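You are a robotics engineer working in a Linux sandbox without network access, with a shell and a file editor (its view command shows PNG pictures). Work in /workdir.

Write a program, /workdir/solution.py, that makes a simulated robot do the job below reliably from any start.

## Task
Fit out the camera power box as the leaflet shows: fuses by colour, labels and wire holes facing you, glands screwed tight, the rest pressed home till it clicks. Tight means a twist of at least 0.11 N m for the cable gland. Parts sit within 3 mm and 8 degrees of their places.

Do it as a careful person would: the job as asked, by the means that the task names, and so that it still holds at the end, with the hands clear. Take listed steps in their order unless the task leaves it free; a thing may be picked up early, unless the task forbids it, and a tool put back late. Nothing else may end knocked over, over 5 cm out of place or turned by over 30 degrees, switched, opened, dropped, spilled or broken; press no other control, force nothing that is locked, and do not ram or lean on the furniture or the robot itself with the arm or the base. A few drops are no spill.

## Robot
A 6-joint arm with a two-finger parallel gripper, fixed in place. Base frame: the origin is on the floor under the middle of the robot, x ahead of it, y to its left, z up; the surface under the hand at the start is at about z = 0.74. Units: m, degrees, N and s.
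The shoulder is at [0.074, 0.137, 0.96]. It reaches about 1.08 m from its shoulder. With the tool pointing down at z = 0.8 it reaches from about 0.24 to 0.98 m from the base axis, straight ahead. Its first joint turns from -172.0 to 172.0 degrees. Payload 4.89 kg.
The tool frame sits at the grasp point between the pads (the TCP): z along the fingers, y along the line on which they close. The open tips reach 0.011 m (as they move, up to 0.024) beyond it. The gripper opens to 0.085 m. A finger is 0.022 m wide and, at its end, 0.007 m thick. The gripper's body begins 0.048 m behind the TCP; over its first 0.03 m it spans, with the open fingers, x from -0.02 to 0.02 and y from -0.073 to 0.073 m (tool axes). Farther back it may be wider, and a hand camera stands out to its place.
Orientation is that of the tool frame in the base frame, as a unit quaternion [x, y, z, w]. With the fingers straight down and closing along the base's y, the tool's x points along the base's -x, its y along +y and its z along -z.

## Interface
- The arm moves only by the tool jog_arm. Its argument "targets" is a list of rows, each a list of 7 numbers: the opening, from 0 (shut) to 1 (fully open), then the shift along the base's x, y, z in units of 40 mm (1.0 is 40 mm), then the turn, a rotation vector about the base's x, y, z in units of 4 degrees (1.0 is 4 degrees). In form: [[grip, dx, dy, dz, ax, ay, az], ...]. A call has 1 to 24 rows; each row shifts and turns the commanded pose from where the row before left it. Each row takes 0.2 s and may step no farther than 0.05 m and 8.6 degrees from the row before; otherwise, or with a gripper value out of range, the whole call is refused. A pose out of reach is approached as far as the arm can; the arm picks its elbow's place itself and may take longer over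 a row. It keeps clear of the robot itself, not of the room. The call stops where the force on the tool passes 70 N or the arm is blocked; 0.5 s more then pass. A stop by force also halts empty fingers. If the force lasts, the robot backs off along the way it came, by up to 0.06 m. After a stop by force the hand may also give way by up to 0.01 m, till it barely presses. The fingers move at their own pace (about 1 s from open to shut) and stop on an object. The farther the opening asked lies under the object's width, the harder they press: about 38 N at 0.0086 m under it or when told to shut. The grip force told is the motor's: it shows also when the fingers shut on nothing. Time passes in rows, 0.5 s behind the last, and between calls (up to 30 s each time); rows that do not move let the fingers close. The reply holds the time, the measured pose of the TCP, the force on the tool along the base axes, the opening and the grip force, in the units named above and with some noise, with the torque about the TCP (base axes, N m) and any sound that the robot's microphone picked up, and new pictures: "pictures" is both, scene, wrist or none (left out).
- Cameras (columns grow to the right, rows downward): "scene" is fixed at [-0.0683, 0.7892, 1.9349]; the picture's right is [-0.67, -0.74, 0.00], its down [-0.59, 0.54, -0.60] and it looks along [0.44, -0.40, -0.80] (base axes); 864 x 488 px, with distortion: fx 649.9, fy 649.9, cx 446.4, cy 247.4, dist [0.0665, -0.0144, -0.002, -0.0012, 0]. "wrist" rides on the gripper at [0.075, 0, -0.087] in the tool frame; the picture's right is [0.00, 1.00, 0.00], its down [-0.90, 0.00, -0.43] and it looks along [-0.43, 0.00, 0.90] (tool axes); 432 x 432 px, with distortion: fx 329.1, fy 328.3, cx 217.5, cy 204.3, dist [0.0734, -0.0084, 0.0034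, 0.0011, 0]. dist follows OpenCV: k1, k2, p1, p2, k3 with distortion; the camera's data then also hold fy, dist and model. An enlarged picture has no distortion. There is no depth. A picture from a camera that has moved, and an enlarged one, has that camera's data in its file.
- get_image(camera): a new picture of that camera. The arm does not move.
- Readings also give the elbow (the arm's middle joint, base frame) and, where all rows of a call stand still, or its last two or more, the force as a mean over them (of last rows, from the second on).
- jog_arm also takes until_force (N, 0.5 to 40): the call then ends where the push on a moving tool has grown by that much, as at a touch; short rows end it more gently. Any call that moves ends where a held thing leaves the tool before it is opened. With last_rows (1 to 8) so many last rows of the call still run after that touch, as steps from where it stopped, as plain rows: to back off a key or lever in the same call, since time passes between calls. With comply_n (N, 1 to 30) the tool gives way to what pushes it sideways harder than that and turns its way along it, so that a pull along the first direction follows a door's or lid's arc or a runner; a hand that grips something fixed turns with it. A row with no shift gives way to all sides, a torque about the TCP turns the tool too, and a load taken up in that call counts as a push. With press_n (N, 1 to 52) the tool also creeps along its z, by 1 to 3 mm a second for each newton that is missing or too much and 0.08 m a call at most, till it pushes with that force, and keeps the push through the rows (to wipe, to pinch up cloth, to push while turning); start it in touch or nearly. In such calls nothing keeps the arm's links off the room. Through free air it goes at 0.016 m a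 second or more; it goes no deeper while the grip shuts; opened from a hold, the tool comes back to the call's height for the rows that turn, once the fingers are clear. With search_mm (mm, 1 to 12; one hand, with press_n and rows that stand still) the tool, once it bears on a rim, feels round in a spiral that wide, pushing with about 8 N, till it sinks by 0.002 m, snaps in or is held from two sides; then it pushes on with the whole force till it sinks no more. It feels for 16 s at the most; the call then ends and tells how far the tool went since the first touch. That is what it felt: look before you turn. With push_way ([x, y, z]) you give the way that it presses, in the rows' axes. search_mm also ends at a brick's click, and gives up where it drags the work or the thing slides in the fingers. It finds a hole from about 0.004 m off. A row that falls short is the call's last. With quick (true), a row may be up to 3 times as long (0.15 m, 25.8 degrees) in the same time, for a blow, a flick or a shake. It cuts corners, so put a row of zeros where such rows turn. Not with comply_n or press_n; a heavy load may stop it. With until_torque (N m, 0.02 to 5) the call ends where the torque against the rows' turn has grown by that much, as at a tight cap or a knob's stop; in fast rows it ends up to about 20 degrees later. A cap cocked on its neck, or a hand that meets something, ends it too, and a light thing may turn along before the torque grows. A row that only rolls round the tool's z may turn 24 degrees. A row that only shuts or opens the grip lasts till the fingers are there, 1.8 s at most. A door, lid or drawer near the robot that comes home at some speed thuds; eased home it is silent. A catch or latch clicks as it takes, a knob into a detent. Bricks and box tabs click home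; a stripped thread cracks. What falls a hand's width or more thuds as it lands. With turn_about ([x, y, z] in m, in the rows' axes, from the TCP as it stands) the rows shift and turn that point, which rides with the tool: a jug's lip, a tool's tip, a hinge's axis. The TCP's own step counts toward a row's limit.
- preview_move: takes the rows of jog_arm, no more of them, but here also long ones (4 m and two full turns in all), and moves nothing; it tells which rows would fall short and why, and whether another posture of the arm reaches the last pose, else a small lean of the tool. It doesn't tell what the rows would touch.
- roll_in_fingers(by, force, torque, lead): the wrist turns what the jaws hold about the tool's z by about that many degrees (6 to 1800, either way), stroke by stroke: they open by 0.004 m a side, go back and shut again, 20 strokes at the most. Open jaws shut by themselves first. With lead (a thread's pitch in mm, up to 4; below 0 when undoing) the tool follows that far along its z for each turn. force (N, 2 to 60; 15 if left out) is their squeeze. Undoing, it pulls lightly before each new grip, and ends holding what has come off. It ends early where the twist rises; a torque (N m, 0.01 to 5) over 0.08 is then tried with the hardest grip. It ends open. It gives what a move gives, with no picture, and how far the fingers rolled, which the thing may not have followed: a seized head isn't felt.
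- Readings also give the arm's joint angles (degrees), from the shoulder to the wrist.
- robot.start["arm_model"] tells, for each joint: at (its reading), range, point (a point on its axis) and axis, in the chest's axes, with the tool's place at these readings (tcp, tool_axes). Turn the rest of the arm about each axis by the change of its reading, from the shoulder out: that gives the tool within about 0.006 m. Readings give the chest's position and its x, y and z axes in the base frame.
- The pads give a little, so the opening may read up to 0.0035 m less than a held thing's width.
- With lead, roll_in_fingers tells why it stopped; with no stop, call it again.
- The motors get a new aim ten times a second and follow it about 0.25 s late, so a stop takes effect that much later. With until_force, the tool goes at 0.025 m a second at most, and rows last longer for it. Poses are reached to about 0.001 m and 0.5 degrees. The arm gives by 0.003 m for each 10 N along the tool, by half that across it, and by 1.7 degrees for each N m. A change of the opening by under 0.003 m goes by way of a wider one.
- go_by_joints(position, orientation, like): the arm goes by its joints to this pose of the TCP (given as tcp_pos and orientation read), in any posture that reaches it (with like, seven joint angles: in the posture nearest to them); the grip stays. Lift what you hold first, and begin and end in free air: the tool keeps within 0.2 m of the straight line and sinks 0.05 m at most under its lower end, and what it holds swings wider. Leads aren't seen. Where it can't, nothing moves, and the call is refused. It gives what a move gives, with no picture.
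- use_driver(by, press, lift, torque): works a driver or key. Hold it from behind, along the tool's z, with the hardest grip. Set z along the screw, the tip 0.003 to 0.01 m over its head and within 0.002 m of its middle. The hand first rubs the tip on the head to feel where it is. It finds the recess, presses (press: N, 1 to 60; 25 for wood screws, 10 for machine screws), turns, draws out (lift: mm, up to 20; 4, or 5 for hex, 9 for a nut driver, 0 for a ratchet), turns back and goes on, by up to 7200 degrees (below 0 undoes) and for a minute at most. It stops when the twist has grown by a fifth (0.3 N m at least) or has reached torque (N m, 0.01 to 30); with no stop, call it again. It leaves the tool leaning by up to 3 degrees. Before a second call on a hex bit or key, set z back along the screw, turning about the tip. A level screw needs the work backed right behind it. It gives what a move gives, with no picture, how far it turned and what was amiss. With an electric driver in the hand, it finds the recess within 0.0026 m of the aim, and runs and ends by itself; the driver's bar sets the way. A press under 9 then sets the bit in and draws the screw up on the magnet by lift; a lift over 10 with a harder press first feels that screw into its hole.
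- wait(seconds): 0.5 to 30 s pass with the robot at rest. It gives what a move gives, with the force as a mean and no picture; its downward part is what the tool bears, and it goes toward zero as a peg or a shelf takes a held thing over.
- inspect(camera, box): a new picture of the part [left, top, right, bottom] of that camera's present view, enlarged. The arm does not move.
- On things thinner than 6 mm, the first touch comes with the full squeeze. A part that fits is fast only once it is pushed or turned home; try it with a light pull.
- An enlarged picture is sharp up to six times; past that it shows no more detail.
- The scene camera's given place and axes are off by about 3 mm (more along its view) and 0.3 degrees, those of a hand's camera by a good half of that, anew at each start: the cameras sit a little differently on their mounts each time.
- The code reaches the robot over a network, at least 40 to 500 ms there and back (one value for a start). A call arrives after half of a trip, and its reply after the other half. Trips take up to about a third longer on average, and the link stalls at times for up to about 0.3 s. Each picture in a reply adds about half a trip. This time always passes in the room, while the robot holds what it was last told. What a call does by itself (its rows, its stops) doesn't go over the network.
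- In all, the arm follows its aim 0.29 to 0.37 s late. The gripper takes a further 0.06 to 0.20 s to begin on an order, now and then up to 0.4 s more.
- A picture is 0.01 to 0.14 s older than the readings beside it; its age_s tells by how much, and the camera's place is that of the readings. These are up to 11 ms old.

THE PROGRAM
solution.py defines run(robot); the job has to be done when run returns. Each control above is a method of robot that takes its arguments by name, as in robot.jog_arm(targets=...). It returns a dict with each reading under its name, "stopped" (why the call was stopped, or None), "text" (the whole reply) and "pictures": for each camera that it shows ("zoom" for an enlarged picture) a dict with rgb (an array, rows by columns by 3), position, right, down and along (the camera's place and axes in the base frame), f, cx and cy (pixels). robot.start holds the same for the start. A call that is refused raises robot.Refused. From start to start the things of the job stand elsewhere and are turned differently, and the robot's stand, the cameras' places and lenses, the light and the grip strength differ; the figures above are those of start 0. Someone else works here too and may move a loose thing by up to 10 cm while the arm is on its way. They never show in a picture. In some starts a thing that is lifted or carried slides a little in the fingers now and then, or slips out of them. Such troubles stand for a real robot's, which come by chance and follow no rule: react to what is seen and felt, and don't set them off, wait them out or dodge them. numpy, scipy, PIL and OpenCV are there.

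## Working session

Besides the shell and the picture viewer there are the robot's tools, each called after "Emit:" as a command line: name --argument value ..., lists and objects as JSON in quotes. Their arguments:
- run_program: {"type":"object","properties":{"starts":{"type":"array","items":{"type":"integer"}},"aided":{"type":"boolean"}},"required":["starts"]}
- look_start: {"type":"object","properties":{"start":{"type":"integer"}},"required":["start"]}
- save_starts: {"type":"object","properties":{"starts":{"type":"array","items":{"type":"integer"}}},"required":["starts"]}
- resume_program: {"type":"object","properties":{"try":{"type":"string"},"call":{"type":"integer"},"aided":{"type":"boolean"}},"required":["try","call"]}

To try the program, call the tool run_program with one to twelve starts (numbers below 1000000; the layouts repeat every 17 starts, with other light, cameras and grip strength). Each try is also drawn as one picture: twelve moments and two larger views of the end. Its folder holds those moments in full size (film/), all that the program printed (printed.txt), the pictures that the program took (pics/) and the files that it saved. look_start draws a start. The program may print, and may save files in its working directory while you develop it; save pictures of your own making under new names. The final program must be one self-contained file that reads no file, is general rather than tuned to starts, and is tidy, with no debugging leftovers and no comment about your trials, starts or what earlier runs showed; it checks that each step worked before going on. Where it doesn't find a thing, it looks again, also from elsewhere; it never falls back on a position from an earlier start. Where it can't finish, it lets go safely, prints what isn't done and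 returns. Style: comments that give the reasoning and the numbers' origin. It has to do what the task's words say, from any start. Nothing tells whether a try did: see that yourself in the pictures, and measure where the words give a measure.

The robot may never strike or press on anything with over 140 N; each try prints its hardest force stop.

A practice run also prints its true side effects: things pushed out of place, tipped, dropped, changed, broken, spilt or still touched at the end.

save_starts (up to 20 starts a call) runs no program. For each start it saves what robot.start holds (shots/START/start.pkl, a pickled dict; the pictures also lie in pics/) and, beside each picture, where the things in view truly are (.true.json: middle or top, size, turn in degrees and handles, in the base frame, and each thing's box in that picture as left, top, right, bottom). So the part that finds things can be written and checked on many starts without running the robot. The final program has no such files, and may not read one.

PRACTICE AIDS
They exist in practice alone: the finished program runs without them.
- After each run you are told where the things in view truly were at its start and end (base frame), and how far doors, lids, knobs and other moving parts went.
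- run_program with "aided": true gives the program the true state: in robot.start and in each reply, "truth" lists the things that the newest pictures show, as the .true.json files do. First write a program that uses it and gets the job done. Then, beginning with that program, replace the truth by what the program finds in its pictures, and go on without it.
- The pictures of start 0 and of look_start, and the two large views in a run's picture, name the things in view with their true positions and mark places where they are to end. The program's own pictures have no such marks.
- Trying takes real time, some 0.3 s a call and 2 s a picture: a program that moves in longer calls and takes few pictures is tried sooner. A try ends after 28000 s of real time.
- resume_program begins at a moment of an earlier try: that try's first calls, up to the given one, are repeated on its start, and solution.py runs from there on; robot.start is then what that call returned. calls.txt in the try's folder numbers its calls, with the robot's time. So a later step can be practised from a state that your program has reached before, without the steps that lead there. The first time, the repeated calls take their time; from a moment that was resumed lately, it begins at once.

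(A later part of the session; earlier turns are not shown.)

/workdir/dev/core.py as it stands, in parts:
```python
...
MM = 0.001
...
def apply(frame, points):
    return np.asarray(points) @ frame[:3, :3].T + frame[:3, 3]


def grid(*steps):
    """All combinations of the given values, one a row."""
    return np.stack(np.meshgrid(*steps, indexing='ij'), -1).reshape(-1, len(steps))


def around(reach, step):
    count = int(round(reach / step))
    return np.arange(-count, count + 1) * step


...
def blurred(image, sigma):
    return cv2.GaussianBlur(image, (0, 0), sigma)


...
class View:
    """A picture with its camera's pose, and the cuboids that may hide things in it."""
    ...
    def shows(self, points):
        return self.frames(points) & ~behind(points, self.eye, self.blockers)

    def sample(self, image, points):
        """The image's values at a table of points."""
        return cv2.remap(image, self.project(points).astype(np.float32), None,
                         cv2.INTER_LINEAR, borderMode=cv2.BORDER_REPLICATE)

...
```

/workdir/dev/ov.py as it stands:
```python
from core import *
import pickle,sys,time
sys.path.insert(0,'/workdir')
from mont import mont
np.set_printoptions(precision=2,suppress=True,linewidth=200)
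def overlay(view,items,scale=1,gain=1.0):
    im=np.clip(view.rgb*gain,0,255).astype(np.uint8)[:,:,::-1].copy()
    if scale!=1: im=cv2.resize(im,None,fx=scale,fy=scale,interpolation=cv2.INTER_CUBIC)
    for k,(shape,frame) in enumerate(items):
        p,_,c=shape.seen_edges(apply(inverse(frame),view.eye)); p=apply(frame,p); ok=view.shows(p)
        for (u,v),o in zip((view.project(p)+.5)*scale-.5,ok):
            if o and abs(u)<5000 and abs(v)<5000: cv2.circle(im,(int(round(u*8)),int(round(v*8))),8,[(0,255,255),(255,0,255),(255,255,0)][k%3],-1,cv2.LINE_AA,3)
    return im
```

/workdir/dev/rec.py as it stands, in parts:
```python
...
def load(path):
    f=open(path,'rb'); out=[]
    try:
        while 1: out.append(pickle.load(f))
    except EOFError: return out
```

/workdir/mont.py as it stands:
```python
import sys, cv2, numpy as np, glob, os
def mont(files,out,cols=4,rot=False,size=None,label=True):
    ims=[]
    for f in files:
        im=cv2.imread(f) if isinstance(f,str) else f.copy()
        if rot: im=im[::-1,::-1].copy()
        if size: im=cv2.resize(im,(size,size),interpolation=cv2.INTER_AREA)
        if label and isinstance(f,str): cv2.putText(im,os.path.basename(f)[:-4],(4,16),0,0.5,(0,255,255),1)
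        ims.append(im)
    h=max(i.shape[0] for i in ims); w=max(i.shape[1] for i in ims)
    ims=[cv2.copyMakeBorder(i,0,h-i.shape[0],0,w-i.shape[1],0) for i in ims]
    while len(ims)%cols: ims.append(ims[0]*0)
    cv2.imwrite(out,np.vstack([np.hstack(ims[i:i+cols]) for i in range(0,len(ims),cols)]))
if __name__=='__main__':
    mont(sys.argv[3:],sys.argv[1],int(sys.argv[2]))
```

Emit:
run_program --starts '[1,2,3,4,5,6,7,8,9,10,12,15]' --aided true

```text
start 1: the program ran to its end; ended at 136 s after 107 calls; force stops 0; side effects: none; picture: runs/006_start1/film.png
truly, at the start (base frame, m): standby battery middle [0.501, -0.058, 0.778], turned -108.0 degrees; purple blade fuse middle [0.502, 0.472, 0.751], turned -32.0 degrees; green terminal block middle [0.602, 0.405, 0.759], turned -30.0 degrees; orange blade fuse middle [0.58, 0.497, 0.751], turned -47.0 degrees; green terminal block middle [0.592, 0.436, 0.759], turned 95.0 degrees; red blade fuse middle [0.532, 0.372, 0.751], turned -127.0 degrees; green terminal block middle [0.51, 0.199, 0.759], turned 79.0 degrees; purple blade fuse middle [0.47, 0.55, 0.743], turned -86.0 degrees; green terminal block middle [0.462, 0.228, 0.751], turned 145.0 degrees; pink blade fuse middle [0.554, 0.423, 0.758], turned 21.0 degrees; green terminal block middle [0.864, 0.173, 0.751], turned -113.0 degrees; plug-in relay middle [0.454, 0.391, 0.754], turned 55.0 degrees; plug-in relay middle [0.657, 0.389, 0.764], turned -172.0 degrees; surge guard middle [0.598, 0.592, 0.761], turned 21.0 degrees; fuse cover middle [0.75, 0.44, 0.762], turned -90.0 degrees; red terminal cap middle [0.717, -0.167, 0.755], turned 179.0 degrees
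truly, at the end (base frame, m): standby battery middle [0.501, -0.058, 0.778], turned -108.0 degrees; green terminal block middle [0.602, 0.405, 0.759], turned -30.0 degrees; purple blade fuse middle [0.47, 0.55, 0.743], turned -86.0 degrees; green terminal block middle [0.864, 0.173, 0.751], turned -113.0 degrees; plug-in relay middle [0.657, 0.389, 0.764], turned -172.0 degrees; surge guard middle [0.598, 0.592, 0.761], turned 21.0 degrees; fuse cover middle [0.75, 0.44, 0.762], turned -90.0 degrees; red terminal cap middle [0.717, -0.167, 0.755], turned 179.0 degrees; cable gland middle [0.628, -0.118, 0.763], turned -18.0 degrees; cable gland middle [0.593, -0.177, 0.763], turned -28.0 degrees; yellow cloth middle [0.838, 0.647, 0.759], its own corners [[0.726, 0.662, 0.745], [0.767, 0.635, 0.741], [0.9, 0.588, 0.741], [0.893, 0.746, 0.742]], 23% lying open; green cloth middle [1.002, 0.645, 0.758], its own corners [[1.053, 0.74, 0.741], [1.04, 0.613, 0.742], [1.056, 0.543, 0.741], [0.932, 0.704, 0.741]], 29% lying open
True [1.17 0.96 1.06] [-0.21 -0.06  0.13] [656.07 178.69 747.8 ] -0.04

start 2: the program ran to its end; ended at 153 s after 111 calls; force stops 0; side effects: none; picture: runs/006_start2/film.png
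truly, at the start (base frame, m): standby battery middle [0.562, -0.18, 0.778], turned 63.0 degrees; purple blade fuse middle [0.601, 0.37, 0.751], turned -165.0 degrees; green terminal block middle [0.644, 0.539, 0.747], turned 12.0 degrees; orange blade fuse middle [0.539, 0.495, 0.751], turned 58.0 degrees; green terminal block middle [0.508, 0.299, 0.759], turned 172.0 degrees; red blade fuse middle [0.577, 0.288, 0.751], turned 31.0 degrees; green terminal block middle [0.564, 0.544, 0.751], turned 120.0 degrees; purple blade fuse middle [0.526, 0.437, 0.751], turned 112.0 degrees; green terminal block middle [0.462, 0.37, 0.751], turned -143.0 degrees; pink blade fuse middle [0.515, 0.466, 0.751], turned -66.0 degrees; green terminal block middle [0.615, 0.416, 0.759], turned 2.0 degrees; plug-in relay middle [0.512, 0.362, 0.764], turned -128.0 degrees; plug-in relay middle [0.519, 0.116, 0.764], turned -93.0 degrees; surge guard middle [0.639, 0.573, 0.761], turned -81.0 degrees; fuse cover middle [0.774, 0.474, 0.762], turned -168.0 degrees; cable gland middle [0.646, -0.147, 0.764], turned 95.0 degrees
truly, at the end (base frame, m): purple blade fuse middle [0.601, 0.37, 0.751], turned -165.0 degrees; green terminal block middle [0.644, 0.539, 0.747], turned 12.0 degrees; orange blade fuse middle [0.539, 0.495, 0.751], turned 58.0 degrees; green terminal block middle [0.508, 0.299, 0.759], turned 172.0 degrees; red blade fuse middle [0.577, 0.288, 0.751], turned 31.0 degrees; green terminal block middle [0.564, 0.544, 0.751], turned 120.0 degrees; purple blade fuse middle [0.526, 0.437, 0.751], turned 112.0 degrees; green terminal block middle [0.462, 0.37, 0.751], turned -143.0 degrees; pink blade fuse middle [0.515, 0.466, 0.751], turned -66.0 degrees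; green terminal block middle [0.615, 0.416, 0.759], turned 2.0 degrees; plug-in relay middle [0.512, 0.362, 0.764], turned -128.0 degrees; plug-in relay middle [0.519, 0.116, 0.764], turned -93.0 degrees; surge guard middle [0.639, 0.573, 0.761], turned -81.0 degrees; fuse cover middle [0.774, 0.474, 0.762], turned -168.0 degrees; cable gland middle [0.761, -0.283, 0.755], turned -74.0 degrees; yellow cloth middle [0.838, 0.597, 0.759], its own corners [[0.726, 0.612, 0.745], [0.767, 0.585, 0.741], [0.9, 0.538, 0.741], [0.893, 0.696, 0.742]], 23% lying open
True [ 0.91  2.18 -0.75] [0.15 0.02 0.13] [654.4  129.47 747.99] -0.09

start 3: the program ran to its end; ended at 159 s after 107 calls; force stops 0; side effects: none; picture: runs/006_start3/film.png
truly, at the start (base frame, m): standby battery middle [0.591, -0.02, 0.778], turned -156.0 degrees; purple blade fuse middle [0.569, 0.442, 0.759], turned 134.0 degrees; green terminal block middle [0.625, 0.347, 0.759], turned -90.0 degrees; orange blade fuse middle [0.582, 0.555, 0.751], turned -99.0 degrees; green terminal block middle [0.458, 0.303, 0.751], turned -168.0 degrees; red blade fuse middle [0.469, 0.426, 0.743], turned 105.0 degrees; green terminal block middle [0.584, 0.367, 0.759], turned -54.0 degrees; purple blade fuse middle [0.468, 0.597, 0.743], turned 14.0 degrees; green terminal block middle [0.594, 0.508, 0.759], turned -128.0 degrees; pink blade fuse middle [0.52, 0.448, 0.751], turned -121.0 degrees; green terminal block middle [0.526, 0.351, 0.759], turned -1.0 degrees; plug-in relay middle [0.464, 0.507, 0.756], turned 159.0 degrees; plug-in relay middle [0.647, 0.644, 0.75], turned -106.0 degrees; surge guard middle [0.626, 0.591, 0.75], turned -161.0 degrees; fuse cover middle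 [0.75, 0.44, 0.762], turned -90.0 degrees; red terminal cap middle [0.543, -0.118, 0.755], turned -15.0 degrees
truly, at the end (base frame, m): standby battery middle [0.591, -0.02, 0.778], turned -156.0 degrees; purple blade fuse middle [0.569, 0.442, 0.759], turned 134.0 degrees; green terminal block middle [0.625, 0.347, 0.759], turned -90.0 degrees; orange blade fuse middle [0.582, 0.555, 0.751], turned -99.0 degrees; green terminal block middle [0.458, 0.303, 0.751], turned -168.0 degrees; red blade fuse middle [0.469, 0.426, 0.743], turned 105.0 degrees; green terminal block middle [0.584, 0.367, 0.759], turned -54.0 degrees; purple blade fuse middle [0.468, 0.597, 0.743], turned 14.0 degrees; green terminal block middle [0.594, 0.508, 0.759], turned -128.0 degrees; pink blade fuse middle [0.52, 0.448, 0.751], turned -121.0 degrees; green terminal block middle [0.526, 0.351, 0.759], turned -1.0 degrees; plug-in relay middle [0.464, 0.507, 0.756], turned 159.0 degrees; plug-in relay middle [0.647, 0.644, 0.75], turned -106.0 degrees; surge guard middle [0.626, 0.591, 0.75], turned -161.0 degrees; fuse cover middle [0.75, 0.44, 0.762], turned -90.0 degrees; cable gland middle [0.631, -0.151, 0.763], turned -80.0 degrees
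True [ 0.11 -1.38 -0.84] [ 0.31 -0.04 -0.17] [655.93 179.55 747.91] 0.01

start 4: the program ran to its end; ended at 110 s after 107 calls; force stops 0; side effects: none; picture: runs/006_start4/film.png
truly, at the start (base frame, m): standby battery middle [0.621, -0.193, 0.774], turned 121.0 degrees; purple blade fuse middle [0.596, 0.483, 0.751], turned -71.0 degrees; green terminal block middle [0.505, 0.583, 0.759], turned -93.0 degrees; orange blade fuse middle [0.55, 0.679, 0.743], turned -46.0 degrees; green terminal block middle [0.462, 0.539, 0.751], turned -65.0 degrees; red blade fuse middle [0.521, 0.453, 0.751], turned -47.0 degrees; green terminal block middle [0.465, 0.174, 0.751], turned 71.0 degrees; purple blade fuse middle [0.46, 0.597, 0.743], turned -28.0 degrees; green terminal block middle [0.498, 0.666, 0.751], turned 123.0 degrees; pink blade fuse middle [0.513, 0.512, 0.751], turned 141.0 degrees; green terminal block middle [0.638, 0.518, 0.759], turned -73.0 degrees; plug-in relay middle [0.471, 0.4, 0.756], turned -69.0 degrees; plug-in relay middle [0.791, 0.277, 0.764], turned -91.0 degrees; surge guard middle [0.521, 0.395, 0.769], turned 147.0 degrees; fuse cover middle [0.682, 0.701, 0.754], turned 108.0 degrees; red terminal cap middle [0.561, -0.027, 0.755], turned 31.0 degrees
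truly, at the end (base frame, m): standby battery middle [0.621, -0.193, 0.774], turned 121.0 degrees; purple blade fuse middle [0.596, 0.483, 0.751], turned -71.0 degrees; green terminal block middle [0.505, 0.583, 0.759], turned -93.0 degrees; orange blade fuse middle [0.55, 0.679, 0.743], turned -46.0 degrees; green terminal block middle [0.462, 0.539, 0.751], turned -65.0 degrees; red blade fuse middle [0.521, 0.453, 0.751], turned -47.0 degrees; green terminal block middle [0.465, 0.174, 0.751], turned 71.0 degrees; purple blade fuse middle [0.46, 0.597, 0.743], turned -28.0 degrees; green terminal block middle [0.498, 0.666, 0.751], turned 123.0 degrees; pink blade fuse middle [0.513, 0.512, 0.751], turned 141.0 degrees; green terminal block middle [0.638, 0.518, 0.759], turned -73.0 degrees; plug-in relay middle [0.471, 0.4, 0.756], turned -69.0 degrees; plug-in relay middle [0.791, 0.277, 0.764], turned -91.0 degrees; surge guard middle [0.521, 0.395, 0.769], turned 147.0 degrees; fuse cover middle [0.682, 0.701, 0.754], turned 108.0 degrees; red terminal cap middle [0.561, -0.027, 0.755], turned 31.0 degrees
True [ 0.93 -1.31 -0.29] [-0.25 -0.04  0.18] [656.05 229.62 747.88] -0.0

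start 5: the program ran to its end; ended at 124 s after 107 calls; force stops 0; side effects: none; picture: runs/006_start5/film.png
truly, at the start (base frame, m): standby battery middle [0.551, -0.124, 0.778], turned 56.0 degrees; purple blade fuse middle [0.509, 0.349, 0.751], turned -71.0 degrees; green terminal block middle [0.589, 0.496, 0.759], turned -70.0 degrees; orange blade fuse middle [0.517, 0.427, 0.751], turned 158.0 degrees; green terminal block middle [0.475, 0.542, 0.751], turned 150.0 degrees; red blade fuse middle [0.577, 0.288, 0.751], turned 35.0 degrees; green terminal block middle [0.785, 0.12, 0.759], turned -124.0 degrees; purple blade fuse middle [0.472, 0.489, 0.743], turned 57.0 degrees; green terminal block middle [0.647, 0.302, 0.759], turned -88.0 degrees; pink blade fuse middle [0.547, 0.379, 0.751], turned -28.0 degrees; green terminal block middle [0.519, 0.087, 0.759], turned -135.0 degrees; plug-in relay middle [0.526, 0.499, 0.764], turned -129.0 degrees; plug-in relay middle [0.458, 0.242, 0.754], turned 180.0 degrees; surge guard middle [0.593, 0.368, 0.769], turned 12.0 degrees; fuse cover middle [0.75, 0.39, 0.762], turned -90.0 degrees; red terminal cap middle [0.468, 0.064, 0.747], turned -115.0 degrees
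truly, at the end (base frame, m): purple blade fuse middle [0.509, 0.349, 0.751], turned -71.0 degrees; green terminal block middle [0.589, 0.496, 0.759], turned -70.0 degrees; orange blade fuse middle [0.517, 0.427, 0.751], turned 158.0 degrees; green terminal block middle [0.475, 0.542, 0.751], turned 150.0 degrees; red blade fuse middle [0.577, 0.288, 0.751], turned 35.0 degrees; green terminal block middle [0.785, 0.12, 0.759], turned -124.0 degrees; purple blade fuse middle [0.472, 0.489, 0.743], turned 57.0 degrees; green terminal block middle [0.647, 0.302, 0.759], turned -88.0 degrees; pink blade fuse middle [0.547, 0.379, 0.751], turned -28.0 degrees; green terminal block middle [0.519, 0.087, 0.759], turned -135.0 degrees; plug-in relay middle [0.526, 0.499, 0.764], turned -129.0 degrees; plug-in relay middle [0.458, 0.242, 0.754], turned 180.0 degrees; surge guard middle [0.593, 0.368, 0.769], turned 12.0 degrees; fuse cover middle [0.75, 0.39, 0.762], turned -90.0 degrees; red terminal cap middle [0.468, 0.064, 0.747], turned -115.0 degrees; cable gland middle [0.636, -0.131, 0.763], turned 155.0 degrees
True [-0.54 -1.95 -1.41] [-0.13  0.02 -0.04] [655.65 129.4  747.76] -0.06

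start 6: the program ran to its end; ended at 112 s after 107 calls; force stops 0; side effects: none; picture: runs/006_start6/film.png
truly, at the start (base frame, m): standby battery middle [0.845, -0.059, 0.777], turned 69.0 degrees; purple blade fuse middle [0.661, 0.544, 0.751], turned 117.0 degrees; green terminal block middle [0.56, 0.438, 0.751], turned 28.0 degrees; orange blade fuse middle [0.683, 0.672, 0.751], turned -99.0 degrees; green terminal block middle [0.557, 0.563, 0.751], turned 139.0 degrees; red blade fuse middle [0.603, 0.474, 0.751], turned 52.0 degrees; green terminal block middle [0.631, 0.382, 0.759], turned -116.0 degrees; purple blade fuse middle [0.627, 0.672, 0.751], turned -96.0 degrees; green terminal block middle [0.628, 0.509, 0.759], turned 165.0 degrees; pink blade fuse middle [0.581, 0.643, 0.743], turned 51.0 degrees; green terminal block middle [0.616, 0.645, 0.759], turned 83.0 degrees; plug-in relay middle [0.779, 0.784, 0.756], turned 3.0 degrees; plug-in relay middle [0.574, 0.748, 0.756], turned 90.0 degrees; surge guard middle [0.77, 0.571, 0.769], turned 17.0 degrees; fuse cover middle [0.85, 0.59, 0.762], turned -90.0 degrees; red terminal cap middle [0.571, 0.248, 0.747], turned 22.0 degrees
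truly, at the end (base frame, m): standby battery middle [0.845, -0.059, 0.777], turned 69.0 degrees; purple blade fuse middle [0.661, 0.544, 0.751], turned 117.0 degrees; green terminal block middle [0.56, 0.438, 0.751], turned 28.0 degrees; orange blade fuse middle [0.683, 0.672, 0.751], turned -99.0 degrees; green terminal block middle [0.557, 0.563, 0.751], turned 139.0 degrees; red blade fuse middle [0.603, 0.474, 0.751], turned 52.0 degrees; green terminal block middle [0.631, 0.382, 0.759], turned -116.0 degrees; purple blade fuse middle [0.627, 0.672, 0.751], turned -96.0 degrees; green terminal block middle [0.628, 0.509, 0.759], turned 165.0 degrees; pink blade fuse middle [0.581, 0.643, 0.743], turned 51.0 degrees; green terminal block middle [0.616, 0.645, 0.759], turned 83.0 degrees; plug-in relay middle [0.779, 0.784, 0.756], turned 3.0 degrees; plug-in relay middle [0.574, 0.748, 0.756], turned 90.0 degrees; surge guard middle [0.77, 0.571, 0.769], turned 17.0 degrees; fuse cover middle [0.85, 0.59, 0.762], turned -90.0 degrees; red terminal cap middle [0.571, 0.248, 0.747], turned 22.0 degrees
True [-2.63 -1.13 -0.43] [-0.13  0.   -0.09] [753.7  329.15 747.8 ] 0.02

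start 7: the program ran to its end; ended at 106 s after 107 calls; force stops 0; side effects: none; picture: runs/006_start7/film.png
truly, at the start (base frame, m): standby battery middle [0.507, -0.021, 0.778], turned -61.0 degrees; purple blade fuse middle [0.53, 0.456, 0.751], turned -55.0 degrees; green terminal block middle [0.583, 0.685, 0.751], turned 67.0 degrees; orange blade fuse middle [0.595, 0.621, 0.751], turned 41.0 degrees; green terminal block middle [0.522, 0.696, 0.751], turned 179.0 degrees; red blade fuse middle [0.609, 0.515, 0.755], turned -8.0 degrees; green terminal block middle [0.657, 0.631, 0.759], turned 3.0 degrees; purple blade fuse middle [0.56, 0.587, 0.759], turned -90.0 degrees; green terminal block middle [0.514, 0.426, 0.759], turned -107.0 degrees; pink blade fuse middle [0.461, 0.507, 0.743], turned 169.0 degrees; green terminal block middle [0.65, 0.467, 0.759], turned -63.0 degrees; plug-in relay middle [0.5, 0.643, 0.764], turned -62.0 degrees; plug-in relay middle [0.473, 0.42, 0.756], turned -174.0 degrees; surge guard middle [0.511, 0.557, 0.769], turned -62.0 degrees; fuse cover middle [0.771, 0.629, 0.762], turned 165.0 degrees; red terminal cap middle [0.555, 0.084, 0.755], turned -19.0 degrees
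truly, at the end (base frame, m): standby battery middle [0.507, -0.021, 0.778], turned -61.0 degrees; purple blade fuse middle [0.53, 0.456, 0.751], turned -55.0 degrees; green terminal block middle [0.583, 0.685, 0.751], turned 67.0 degrees; orange blade fuse middle [0.595, 0.621, 0.751], turned 41.0 degrees; green terminal block middle [0.522, 0.696, 0.751], turned 179.0 degrees; red blade fuse middle [0.609, 0.515, 0.755], turned -8.0 degrees; green terminal block middle [0.657, 0.631, 0.759], turned 3.0 degrees; purple blade fuse middle [0.56, 0.587, 0.759], turned -90.0 degrees; green terminal block middle [0.514, 0.426, 0.759], turned -107.0 degrees; pink blade fuse middle [0.461, 0.507, 0.743], turned 169.0 degrees; green terminal block middle [0.65, 0.467, 0.759], turned -63.0 degrees; plug-in relay middle [0.5, 0.643, 0.764], turned -62.0 degrees; plug-in relay middle [0.473, 0.42, 0.756], turned -174.0 degrees; surge guard middle [0.511, 0.557, 0.769], turned -62.0 degrees; red terminal cap middle [0.555, 0.084, 0.755], turned -19.0 degrees; cable gland middle [0.672, 0.053, 0.763], turned -149.0 degrees
True [ 0.59 -0.51  1.32] [-0.39  0.17 -0.04] [654.64 277.77 747.97] -0.0

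start 8: the program ran to its end; ended at 144 s after 107 calls; force stops 0; side effects: none; picture: runs/006_start8/film.png
truly, at the start (base frame, m): standby battery middle [0.626, 0.011, 0.778], turned 121.0 degrees; purple blade fuse middle [0.619, 0.392, 0.751], turned -62.0 degrees; green terminal block middle [0.687, 0.44, 0.759], turned 51.0 degrees; orange blade fuse middle [0.678, 0.626, 0.743], turned -121.0 degrees; green terminal block middle [0.556, 0.49, 0.751], turned 138.0 degrees; red blade fuse middle [0.62, 0.468, 0.751], turned 117.0 degrees; green terminal block middle [0.565, 0.414, 0.751], turned 114.0 degrees; purple blade fuse middle [0.561, 0.544, 0.743], turned 148.0 degrees; green terminal block middle [0.63, 0.321, 0.759], turned 1.0 degrees; pink blade fuse middle [0.67, 0.511, 0.758], turned -179.0 degrees; green terminal block middle [0.611, 0.269, 0.759], turned 174.0 degrees; plug-in relay middle [0.74, 0.678, 0.756], turned -172.0 degrees; plug-in relay middle [0.85, 0.596, 0.764], turned 159.0 degrees; surge guard middle [0.678, 0.56, 0.769], turned -155.0 degrees; fuse cover middle [0.85, 0.49, 0.762], turned -90.0 degrees; red terminal cap middle [0.571, 0.171, 0.747], turned -72.0 degrees
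truly, at the end (base frame, m): standby battery middle [0.68, -0.019, 0.778], turned 120.0 degrees; purple blade fuse middle [0.619, 0.392, 0.751], turned -65.0 degrees; green terminal block middle [0.687, 0.44, 0.759], turned 51.0 degrees; orange blade fuse middle [0.678, 0.626, 0.743], turned -121.0 degrees; green terminal block middle [0.556, 0.49, 0.751], turned 138.0 degrees; red blade fuse middle [0.62, 0.468, 0.751], turned 120.0 degrees; green terminal block middle [0.565, 0.414, 0.751], turned 114.0 degrees; purple blade fuse middle [0.561, 0.544, 0.743], turned 148.0 degrees; green terminal block middle [0.63, 0.321, 0.759], turned 1.0 degrees; pink blade fuse middle [0.67, 0.511, 0.758], turned -179.0 degrees; green terminal block middle [0.611, 0.269, 0.759], turned 174.0 degrees; plug-in relay middle [0.74, 0.678, 0.756], turned -172.0 degrees; plug-in relay middle [0.85, 0.596, 0.764], turned 159.0 degrees; surge guard middle [0.678, 0.56, 0.769], turned -155.0 degrees; fuse cover middle [0.85, 0.49, 0.762], turned -90.0 degrees; red terminal cap middle [0.571, 0.171, 0.747], turned -72.0 degrees
True [1.6  2.46 2.35] [ 0.01  0.03 -0.16] [755.68 230.11 747.97] 0.05

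start 9: the program ran to its end; ended at 141 s after 107 calls; force stops 0; side effects: none; picture: runs/006_start9/film.png
truly, at the start (base frame, m): standby battery middle [0.768, -0.284, 0.77], turned 162.0 degrees; purple blade fuse middle [0.622, 0.33, 0.751], turned 115.0 degrees; green terminal block middle [0.569, 0.443, 0.751], turned -53.0 degrees; orange blade fuse middle [0.563, 0.515, 0.743], turned -43.0 degrees; green terminal block middle [0.602, 0.553, 0.759], turned 47.0 degrees; red blade fuse middle [0.61, 0.428, 0.751], turned 8.0 degrees; green terminal block middle [0.565, 0.277, 0.751], turned 5.0 degrees; purple blade fuse middle [0.625, 0.465, 0.751], turned 45.0 degrees; green terminal block middle [0.698, 0.44, 0.759], turned -169.0 degrees; pink blade fuse middle [0.595, 0.481, 0.751], turned -51.0 degrees; green terminal block middle [0.689, 0.538, 0.759], turned 169.0 degrees; plug-in relay middle [0.756, 0.574, 0.756], turned 14.0 degrees; plug-in relay middle [0.633, 0.636, 0.756], turned 76.0 degrees; surge guard middle [0.608, 0.38, 0.769], turned 158.0 degrees; fuse cover middle [0.85, 0.44, 0.762], turned -90.0 degrees; red terminal cap middle [0.828, -0.257, 0.747], turned 75.0 degrees
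truly, at the end (base frame, m): standby battery middle [0.768, -0.284, 0.77], turned 162.0 degrees; purple blade fuse middle [0.622, 0.33, 0.751], turned 115.0 degrees; green terminal block middle [0.569, 0.443, 0.751], turned -53.0 degrees; orange blade fuse middle [0.563, 0.515, 0.743], turned -43.0 degrees; green terminal block middle [0.602, 0.553, 0.759], turned 47.0 degrees; red blade fuse middle [0.61, 0.428, 0.751], turned 8.0 degrees; green terminal block middle [0.565, 0.277, 0.751], turned 5.0 degrees; purple blade fuse middle [0.625, 0.465, 0.751], turned 45.0 degrees; pink blade fuse middle [0.595, 0.481, 0.751], turned -51.0 degrees; green terminal block middle [0.689, 0.538, 0.759], turned 169.0 degrees; plug-in relay middle [0.756, 0.574, 0.756], turned 14.0 degrees; plug-in relay middle [0.633, 0.636, 0.756], turned 76.0 degrees; surge guard middle [0.608, 0.38, 0.769], turned 158.0 degrees; red terminal cap middle [0.828, -0.257, 0.747], turned 75.0 degrees; cable gland middle [0.793, -0.17, 0.763], turned -123.0 degrees; yellow cloth middle [0.938, 0.647, 0.759], its own corners [[0.826, 0.662, 0.745], [0.867, 0.635, 0.741], [1.0, 0.588, 0.741], [0.993, 0.746, 0.742]], 23% lying open
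True [0.02 1.25 0.65] [ 0.03  0.1  -0.03] [754.06 178.11 748.06] 0.03

start 10: the program ran to its end; ended at 108 s after 107 calls; force stops 0; side effects: none; picture: runs/006_start10/film.png
truly, at the start (base frame, m): standby battery middle [0.511, -0.01, 0.778], turned 82.0 degrees; purple blade fuse middle [0.383, 0.488, 0.743], turned 23.0 degrees; green terminal block middle [0.366, 0.393, 0.751], turned -93.0 degrees; orange blade fuse middle [0.391, 0.595, 0.743], turned 98.0 degrees; green terminal block middle [0.401, 0.464, 0.759], turned -148.0 degrees; red blade fuse middle [0.486, 0.451, 0.751], turned -27.0 degrees; green terminal block middle [0.439, 0.616, 0.751], turned -33.0 degrees; purple blade fuse middle [0.442, 0.56, 0.751], turned -86.0 degrees; green terminal block middle [0.357, 0.441, 0.751], turned 167.0 degrees; pink blade fuse middle [0.363, 0.479, 0.743], turned 82.0 degrees; green terminal block middle [0.643, 0.621, 0.751], turned -111.0 degrees; plug-in relay middle [0.483, 0.602, 0.756], turned -55.0 degrees; plug-in relay middle [0.354, 0.231, 0.754], turned -20.0 degrees; surge guard middle [0.489, 0.405, 0.769], turned 102.0 degrees; fuse cover middle [0.65, 0.44, 0.762], turned -90.0 degrees; red terminal cap middle [0.405, 0.015, 0.755], turned -145.0 degrees
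truly, at the end (base frame, m): standby battery middle [0.511, -0.01, 0.778], turned 82.0 degrees; purple blade fuse middle [0.383, 0.488, 0.743], turned 23.0 degrees; green terminal block middle [0.366, 0.393, 0.751], turned -93.0 degrees; orange blade fuse middle [0.391, 0.595, 0.743], turned 98.0 degrees; green terminal block middle [0.401, 0.464, 0.759], turned -148.0 degrees; red blade fuse middle [0.486, 0.451, 0.751], turned -27.0 degrees; green terminal block middle [0.439, 0.616, 0.751], turned -33.0 degrees; purple blade fuse middle [0.442, 0.56, 0.751], turned -86.0 degrees; green terminal block middle [0.357, 0.441, 0.751], turned 167.0 degrees; pink blade fuse middle [0.363, 0.479, 0.743], turned 82.0 degrees; green terminal block middle [0.643, 0.621, 0.751], turned -111.0 degrees; plug-in relay middle [0.483, 0.602, 0.756], turned -55.0 degrees; plug-in relay middle [0.354, 0.231, 0.754], turned -20.0 degrees; surge guard middle [0.489, 0.405, 0.769], turned 102.0 degrees; fuse cover middle [0.65, 0.44, 0.762], turned -90.0 degrees; red terminal cap middle [0.405, 0.015, 0.755], turned -145.0 degrees
True [-0.07  1.23  4.  ] [-0.1   0.01 -0.02] [554.11 179.48 747.46] 0.05

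start 12: the program ran to its end; ended at 125 s after 107 calls; force stops 0; side effects: none; picture: runs/006_start12/film.png
truly, at the start (base frame, m): standby battery middle [0.501, 0.096, 0.778], turned 11.0 degrees; purple blade fuse middle [0.468, 0.439, 0.743], turned 176.0 degrees; green terminal block middle [0.509, 0.448, 0.759], turned 156.0 degrees; orange blade fuse middle [0.463, 0.635, 0.743], turned 138.0 degrees; green terminal block middle [0.47, 0.596, 0.751], turned -73.0 degrees; red blade fuse middle [0.572, 0.448, 0.751], turned -29.0 degrees; green terminal block middle [0.689, 0.682, 0.751], turned 115.0 degrees; purple blade fuse middle [0.54, 0.649, 0.751], turned 78.0 degrees; green terminal block middle [0.645, 0.63, 0.759], turned -17.0 degrees; pink blade fuse middle [0.51, 0.593, 0.751], turned -177.0 degrees; green terminal block middle [0.53, 0.337, 0.759], turned 176.0 degrees; plug-in relay middle [0.647, 0.559, 0.758], turned 96.0 degrees; plug-in relay middle [0.646, 0.481, 0.758], turned 108.0 degrees; surge guard middle [0.651, 0.746, 0.761], turned -12.0 degrees; fuse cover middle [0.764, 0.62, 0.762], turned -170.0 degrees; red terminal cap middle [0.618, 0.06, 0.755], turned -41.0 degrees
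truly, at the end (base frame, m): standby battery middle [0.501, 0.096, 0.778], turned 11.0 degrees; purple blade fuse middle [0.468, 0.439, 0.743], turned 176.0 degrees; green terminal block middle [0.509, 0.448, 0.759], turned 156.0 degrees; orange blade fuse middle [0.463, 0.635, 0.743], turned 138.0 degrees; green terminal block middle [0.47, 0.596, 0.751], turned -73.0 degrees; green terminal block middle [0.689, 0.682, 0.751], turned 115.0 degrees; purple blade fuse middle [0.54, 0.649, 0.751], turned 78.0 degrees; pink blade fuse middle [0.51, 0.593, 0.751], turned -177.0 degrees; green terminal block middle [0.53, 0.337, 0.759], turned 176.0 degrees; surge guard middle [0.651, 0.746, 0.761], turned -12.0 degrees; fuse cover middle [0.764, 0.62, 0.762], turned -170.0 degrees; yellow cloth middle [0.837, 0.748, 0.759], its own corners [[0.726, 0.762, 0.745], [0.766, 0.735, 0.741], [0.9, 0.689, 0.741], [0.893, 0.846, 0.742]], 23% lying open
True [-1.95  3.38 -1.46] [ 0.08 -0.06  0.  ] [654.35 278.74 747.68] -0.01

start 15: the program ran to its end; ended at 129 s after 107 calls; force stops 0; side effects: none; picture: runs/006_start15/film.png
truly, at the start (base frame, m): standby battery middle [0.512, -0.08, 0.774], turned -67.0 degrees; purple blade fuse middle [0.643, 0.638, 0.751], turned -166.0 degrees; green terminal block middle [0.596, 0.581, 0.759], turned -106.0 degrees; orange blade fuse middle [0.689, 0.7, 0.751], turned -42.0 degrees; green terminal block middle [0.804, 0.376, 0.751], turned 178.0 degrees; red blade fuse middle [0.635, 0.496, 0.751], turned -98.0 degrees; green terminal block middle [0.526, 0.62, 0.759], turned -157.0 degrees; purple blade fuse middle [0.663, 0.77, 0.743], turned -37.0 degrees; green terminal block middle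 [0.708, 0.79, 0.751], turned 168.0 degrees; pink blade fuse middle [0.59, 0.622, 0.751], turned 146.0 degrees; green terminal block middle [0.563, 0.494, 0.759], turned -89.0 degrees; plug-in relay middle [0.516, 0.759, 0.756], turned -34.0 degrees; plug-in relay middle [0.469, 0.739, 0.756], turned 110.0 degrees; surge guard middle [0.476, 0.638, 0.762], turned -33.0 degrees; fuse cover middle [0.79, 0.67, 0.762], turned 176.0 degrees; red terminal cap middle [0.618, -0.024, 0.755], turned 18.0 degrees
truly, at the end (base frame, m): standby battery middle [0.512, -0.08, 0.774], turned -67.0 degrees; purple blade fuse middle [0.643, 0.638, 0.751], turned -166.0 degrees; green terminal block middle [0.596, 0.581, 0.759], turned -106.0 degrees; orange blade fuse middle [0.689, 0.7, 0.751], turned -42.0 degrees; green terminal block middle [0.804, 0.376, 0.751], turned 178.0 degrees; red blade fuse middle [0.635, 0.496, 0.751], turned -98.0 degrees; green terminal block middle [0.526, 0.62, 0.759], turned -157.0 degrees; purple blade fuse middle [0.663, 0.77, 0.743], turned -37.0 degrees; green terminal block middle [0.708, 0.79, 0.751], turned 168.0 degrees; pink blade fuse middle [0.59, 0.622, 0.751], turned 146.0 degrees; green terminal block middle [0.563, 0.494, 0.759], turned -89.0 degrees; plug-in relay middle [0.516, 0.759, 0.756], turned -34.0 degrees; plug-in relay middle [0.469, 0.739, 0.756], turned 110.0 degrees; surge guard middle [0.476, 0.638, 0.762], turned -33.0 degrees; fuse cover middle [0.79, 0.67, 0.762], turned 176.0 degrees; red terminal cap middle [0.618, -0.024, 0.755], turned 18.0 degrees
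True [0.97 0.35 0.34] [-0.27  0.08  0.16] [655.64 329.74 748.15] -0.07
```

```bash
cd /workdir/dev && cat >> ov.py <<'E'
import glob
def dataset(s):
    o=pickle.load(open(glob.glob(f'/workdir/runs/00[56]_start{s}/out.pkl')[0],'rb'))
    o['views']=[View(p,o['corr'],h) for p,h in o['survey']]
    o['closeups']=[(t,[View(p,o['corr'],h) for p,h in vs]) for t,vs in o['close']]
    return o
STARTS=(0,1,2,3,4,5,6,7,8,9,10,12,15)
E
cat > t8.py <<'E'
from ov import *
o=dataset(15); mont([overlay(v,[],gain=1.2) for v in o['views']],'../v/a.png',4)
E
python3 t8.py; du -sh ../runs; df -h /workdir | tail -1
```

```text
1.4G	../runs
/dev/vda        252G  2.8G   79G   4% /
```

View /workdir/v/a.png

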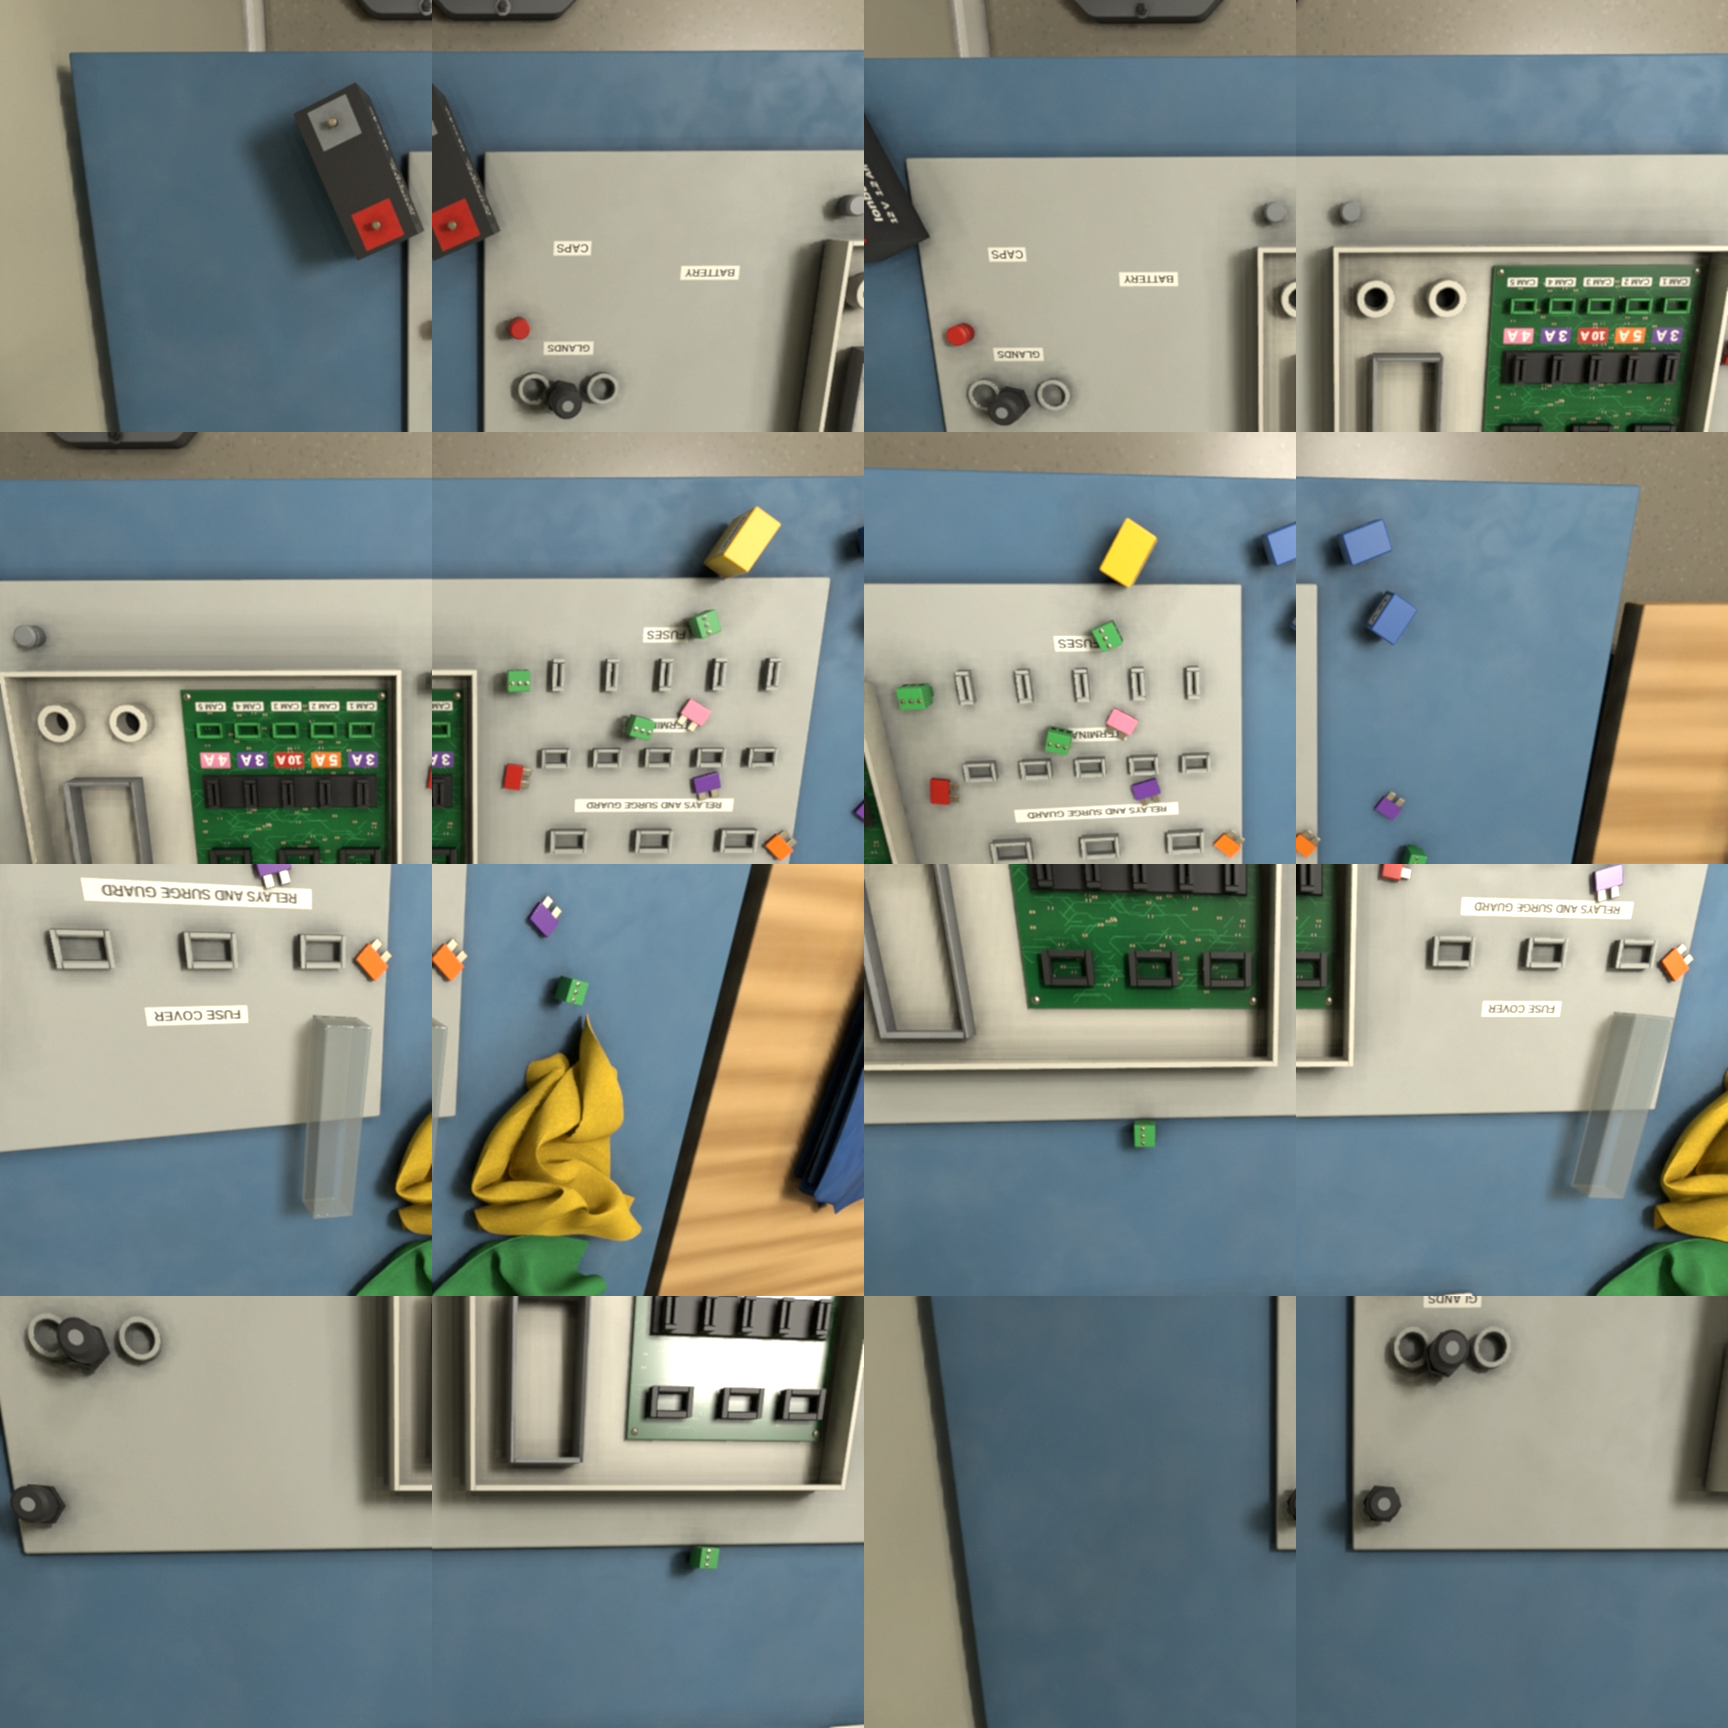

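```bash
cd /workdir/dev && cat > t9.py <<'E'
from ov import *
from collections import defaultdict
S=defaultdict(list)
def hsv(c): return cv2.cvtColor(np.float32(c).reshape(-1,1,3),cv2.COLOR_RGB2HSV).reshape(-1,3)
for s in STARTS:
    o=dataset(s); b=o['box']; ms=[]; ts=[]
    mat=apply(b,grid(np.arange(-150,131,10),np.r_[np.arange(-370,-150,10),np.arange(160,371,10)],[0])*MM)
    tab=apply(b,np.vstack([grid([-200,-180,180,220],np.arange(-550,380,20),[-8]),grid(np.arange(-200,50,20),[-550,-500,-450,450,500],[-8])])*MM)
    for v in o['views']:
        k=v.shows(mat)
        if k.sum()>60: ms.append(np.median(v.sample(v.rgb,mat[k][None])[0],0))
        k=v.shows(tab)
        if k.sum()>6: ts.append(np.median(v.sample(v.rgb,tab[k][None])[0],0))
    ms=np.array(ms); w=np.median(ms,0); print(s,w,ms[:,1].min(),ms[:,1].max(),(ms/ms[:,1:2]).std(0)*100,np.median(hsv(ts/w),0),'noise',np.median(abs(v.rgb-blurred(v.rgb,2))).round(2))
    S['table']+=list(hsv(ts/w)); S['mat']+=list(hsv(ms/w))
    for t in o['truth']:
        if 'cloth' in t['name']: continue
        c=np.array(t['centre']); c[2]=t['foot_top_z'][1]-.001
        for v in o['views']+[v for u,vs in o['closeups'] if u is t for v in vs]:
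            P=c+grid(around(.004,.001),around(.004,.001),[0])
            if v.shows(P).all(): S[t['name']].append(hsv(np.median(v.sample(v.rgb,P[None])[0],0)/w)[0])
for n,a in S.items():
    a=np.array(a); 
    if 'red' in n or 'pink' in n: a[:,0]=(a[:,0]+180)%360-180
    print(n,len(a),*np.percentile(a,[0,5,50,95,100],axis=0).T)
E
python3 t9.py
```

```text
0 [148.19 145.57 134.29] 139.75732 159.73535 [0.3  0.   0.91] [211.28   0.39   0.84] noise 0.61
1 [163.6 166.  160.7] 144.72314 177.79688 [0.15 0.   0.67] [211.44   0.4    0.8 ] noise 0.59
2 [145.1  147.01 139.91] 126.38379 169.49902 [0.14 0.   0.73] [211.77   0.4    0.83] noise 0.61
3 [196.85 191.19 172.36] 167.01074 225.21094 [0.29 0.   0.39] [211.26   0.39   0.86] noise 0.68
4 [212.71 201.34 178.54] 177.1084 215.48438 [0.13 0.   0.5 ] [211.54   0.39   0.8 ] noise 0.7
5 [137.9  136.3  126.53] 120.421875 150.93652 [0.39 0.   0.72] [211.76   0.41   0.83] noise 0.58
6 [169.91 165.58 145.42] 155.89258 170.5664 [0.2  0.   0.55] [211.23   0.4    0.85] noise 0.65
7 [144.67 139.57 126.35] 125.03027 161.0 [0.16 0.   0.77] [212.02   0.4    0.88] noise 0.6
8 [146.09 148.57 139.78] 124.421875 156.85938 [0.15 0.   0.68] [212.04   0.41   0.84] noise 0.59
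9 [141.13 143.   129.99] 130.92871 153.39062 [0.18 0.   0.66] [211.38   0.41   0.85] noise 0.61
10 [127.83 140.09 136.64] 122.311035 171.9082 [0.27 0.   0.78] [211.71   0.41   0.85] noise 0.61
12 [170.06 160.95 135.98] 142.01855 173.21875 [0.21 0.   0.9 ] [211.51   0.38   0.81] noise 0.63
15 [156.28 153.55 138.01] 143.65234 176.12158 [0.12 0.   0.55] [211.6    0.4    0.83] noise 0.59
table 208 [201.26 210.23 211.52 212.94 214.57] [0.27 0.37 0.4  0.42 0.43] [0.6  0.69 0.84 1.09 1.17]
mat 104 [ 18.26  33.53  81.83 303.33 350.49] [0.   0.   0.01 0.02 0.02] [0.84 0.88 1.   1.15 1.24]
standby battery 50 [  3.72   5.71 253.29 334.61 355.59] [0.01 0.01 0.03 0.05 0.06] [0.22 0.23 0.29 0.47 0.57]
purple blade fuse 109 [222.45 263.6  269.34 270.98 277.1 ] [0.12 0.18 0.58 0.61 0.62] [0.64 0.8  1.01 1.54 1.86]
green terminal block 264 [120.94 128.23 130.37 133.09 134.75] [0.29 0.33 0.5  0.57 0.59] [0.51 0.74 1.01 1.2  1.36]
orange blade fuse 58 [  1.88  18.62  25.57  32.08 237.46] [0.04 0.23 0.82 0.89 0.9 ] [0.79 1.14 1.44 1.66 1.7 ]
red blade fuse 52 [-9.04 -0.43  3.12  4.04  4.36] [0.19 0.5  0.77 0.83 0.84] [0.88 0.91 1.15 1.32 1.37]
pink blade fuse 52 [-137.53  -92.4   -24.06  -19.56  -15.31] [0.05 0.12 0.38 0.42 0.42] [0.96 1.12 1.43 1.68 1.92]
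plug-in relay 110 [218.52 219.09 220.49 225.25 239.37] [0.2  0.38 0.62 0.7  0.71] [0.74 0.82 1.11 1.33 1.38]
surge guard 51 [44.63 45.02 46.71 59.21 63.34] [0.47 0.53 0.76 0.86 0.86] [0.95 1.02 1.45 1.68 1.69]
fuse cover 52 [185.65 197.4  204.59 214.61 216.11] [0.02 0.03 0.05 0.15 0.16] [0.77 0.81 0.9  0.98 1.02]
red terminal cap 52 [-2.29  0.37  2.74  3.58  4.02] [0.47 0.61 0.76 0.8  0.81] [0.83 0.89 1.01 1.16 1.24]
cable gland 5 [225.08 225.75 229.76 247.37 250.58] [0.03 0.03 0.04 0.04 0.04] [0.72 0.72 0.74 0.78 0.79]
```

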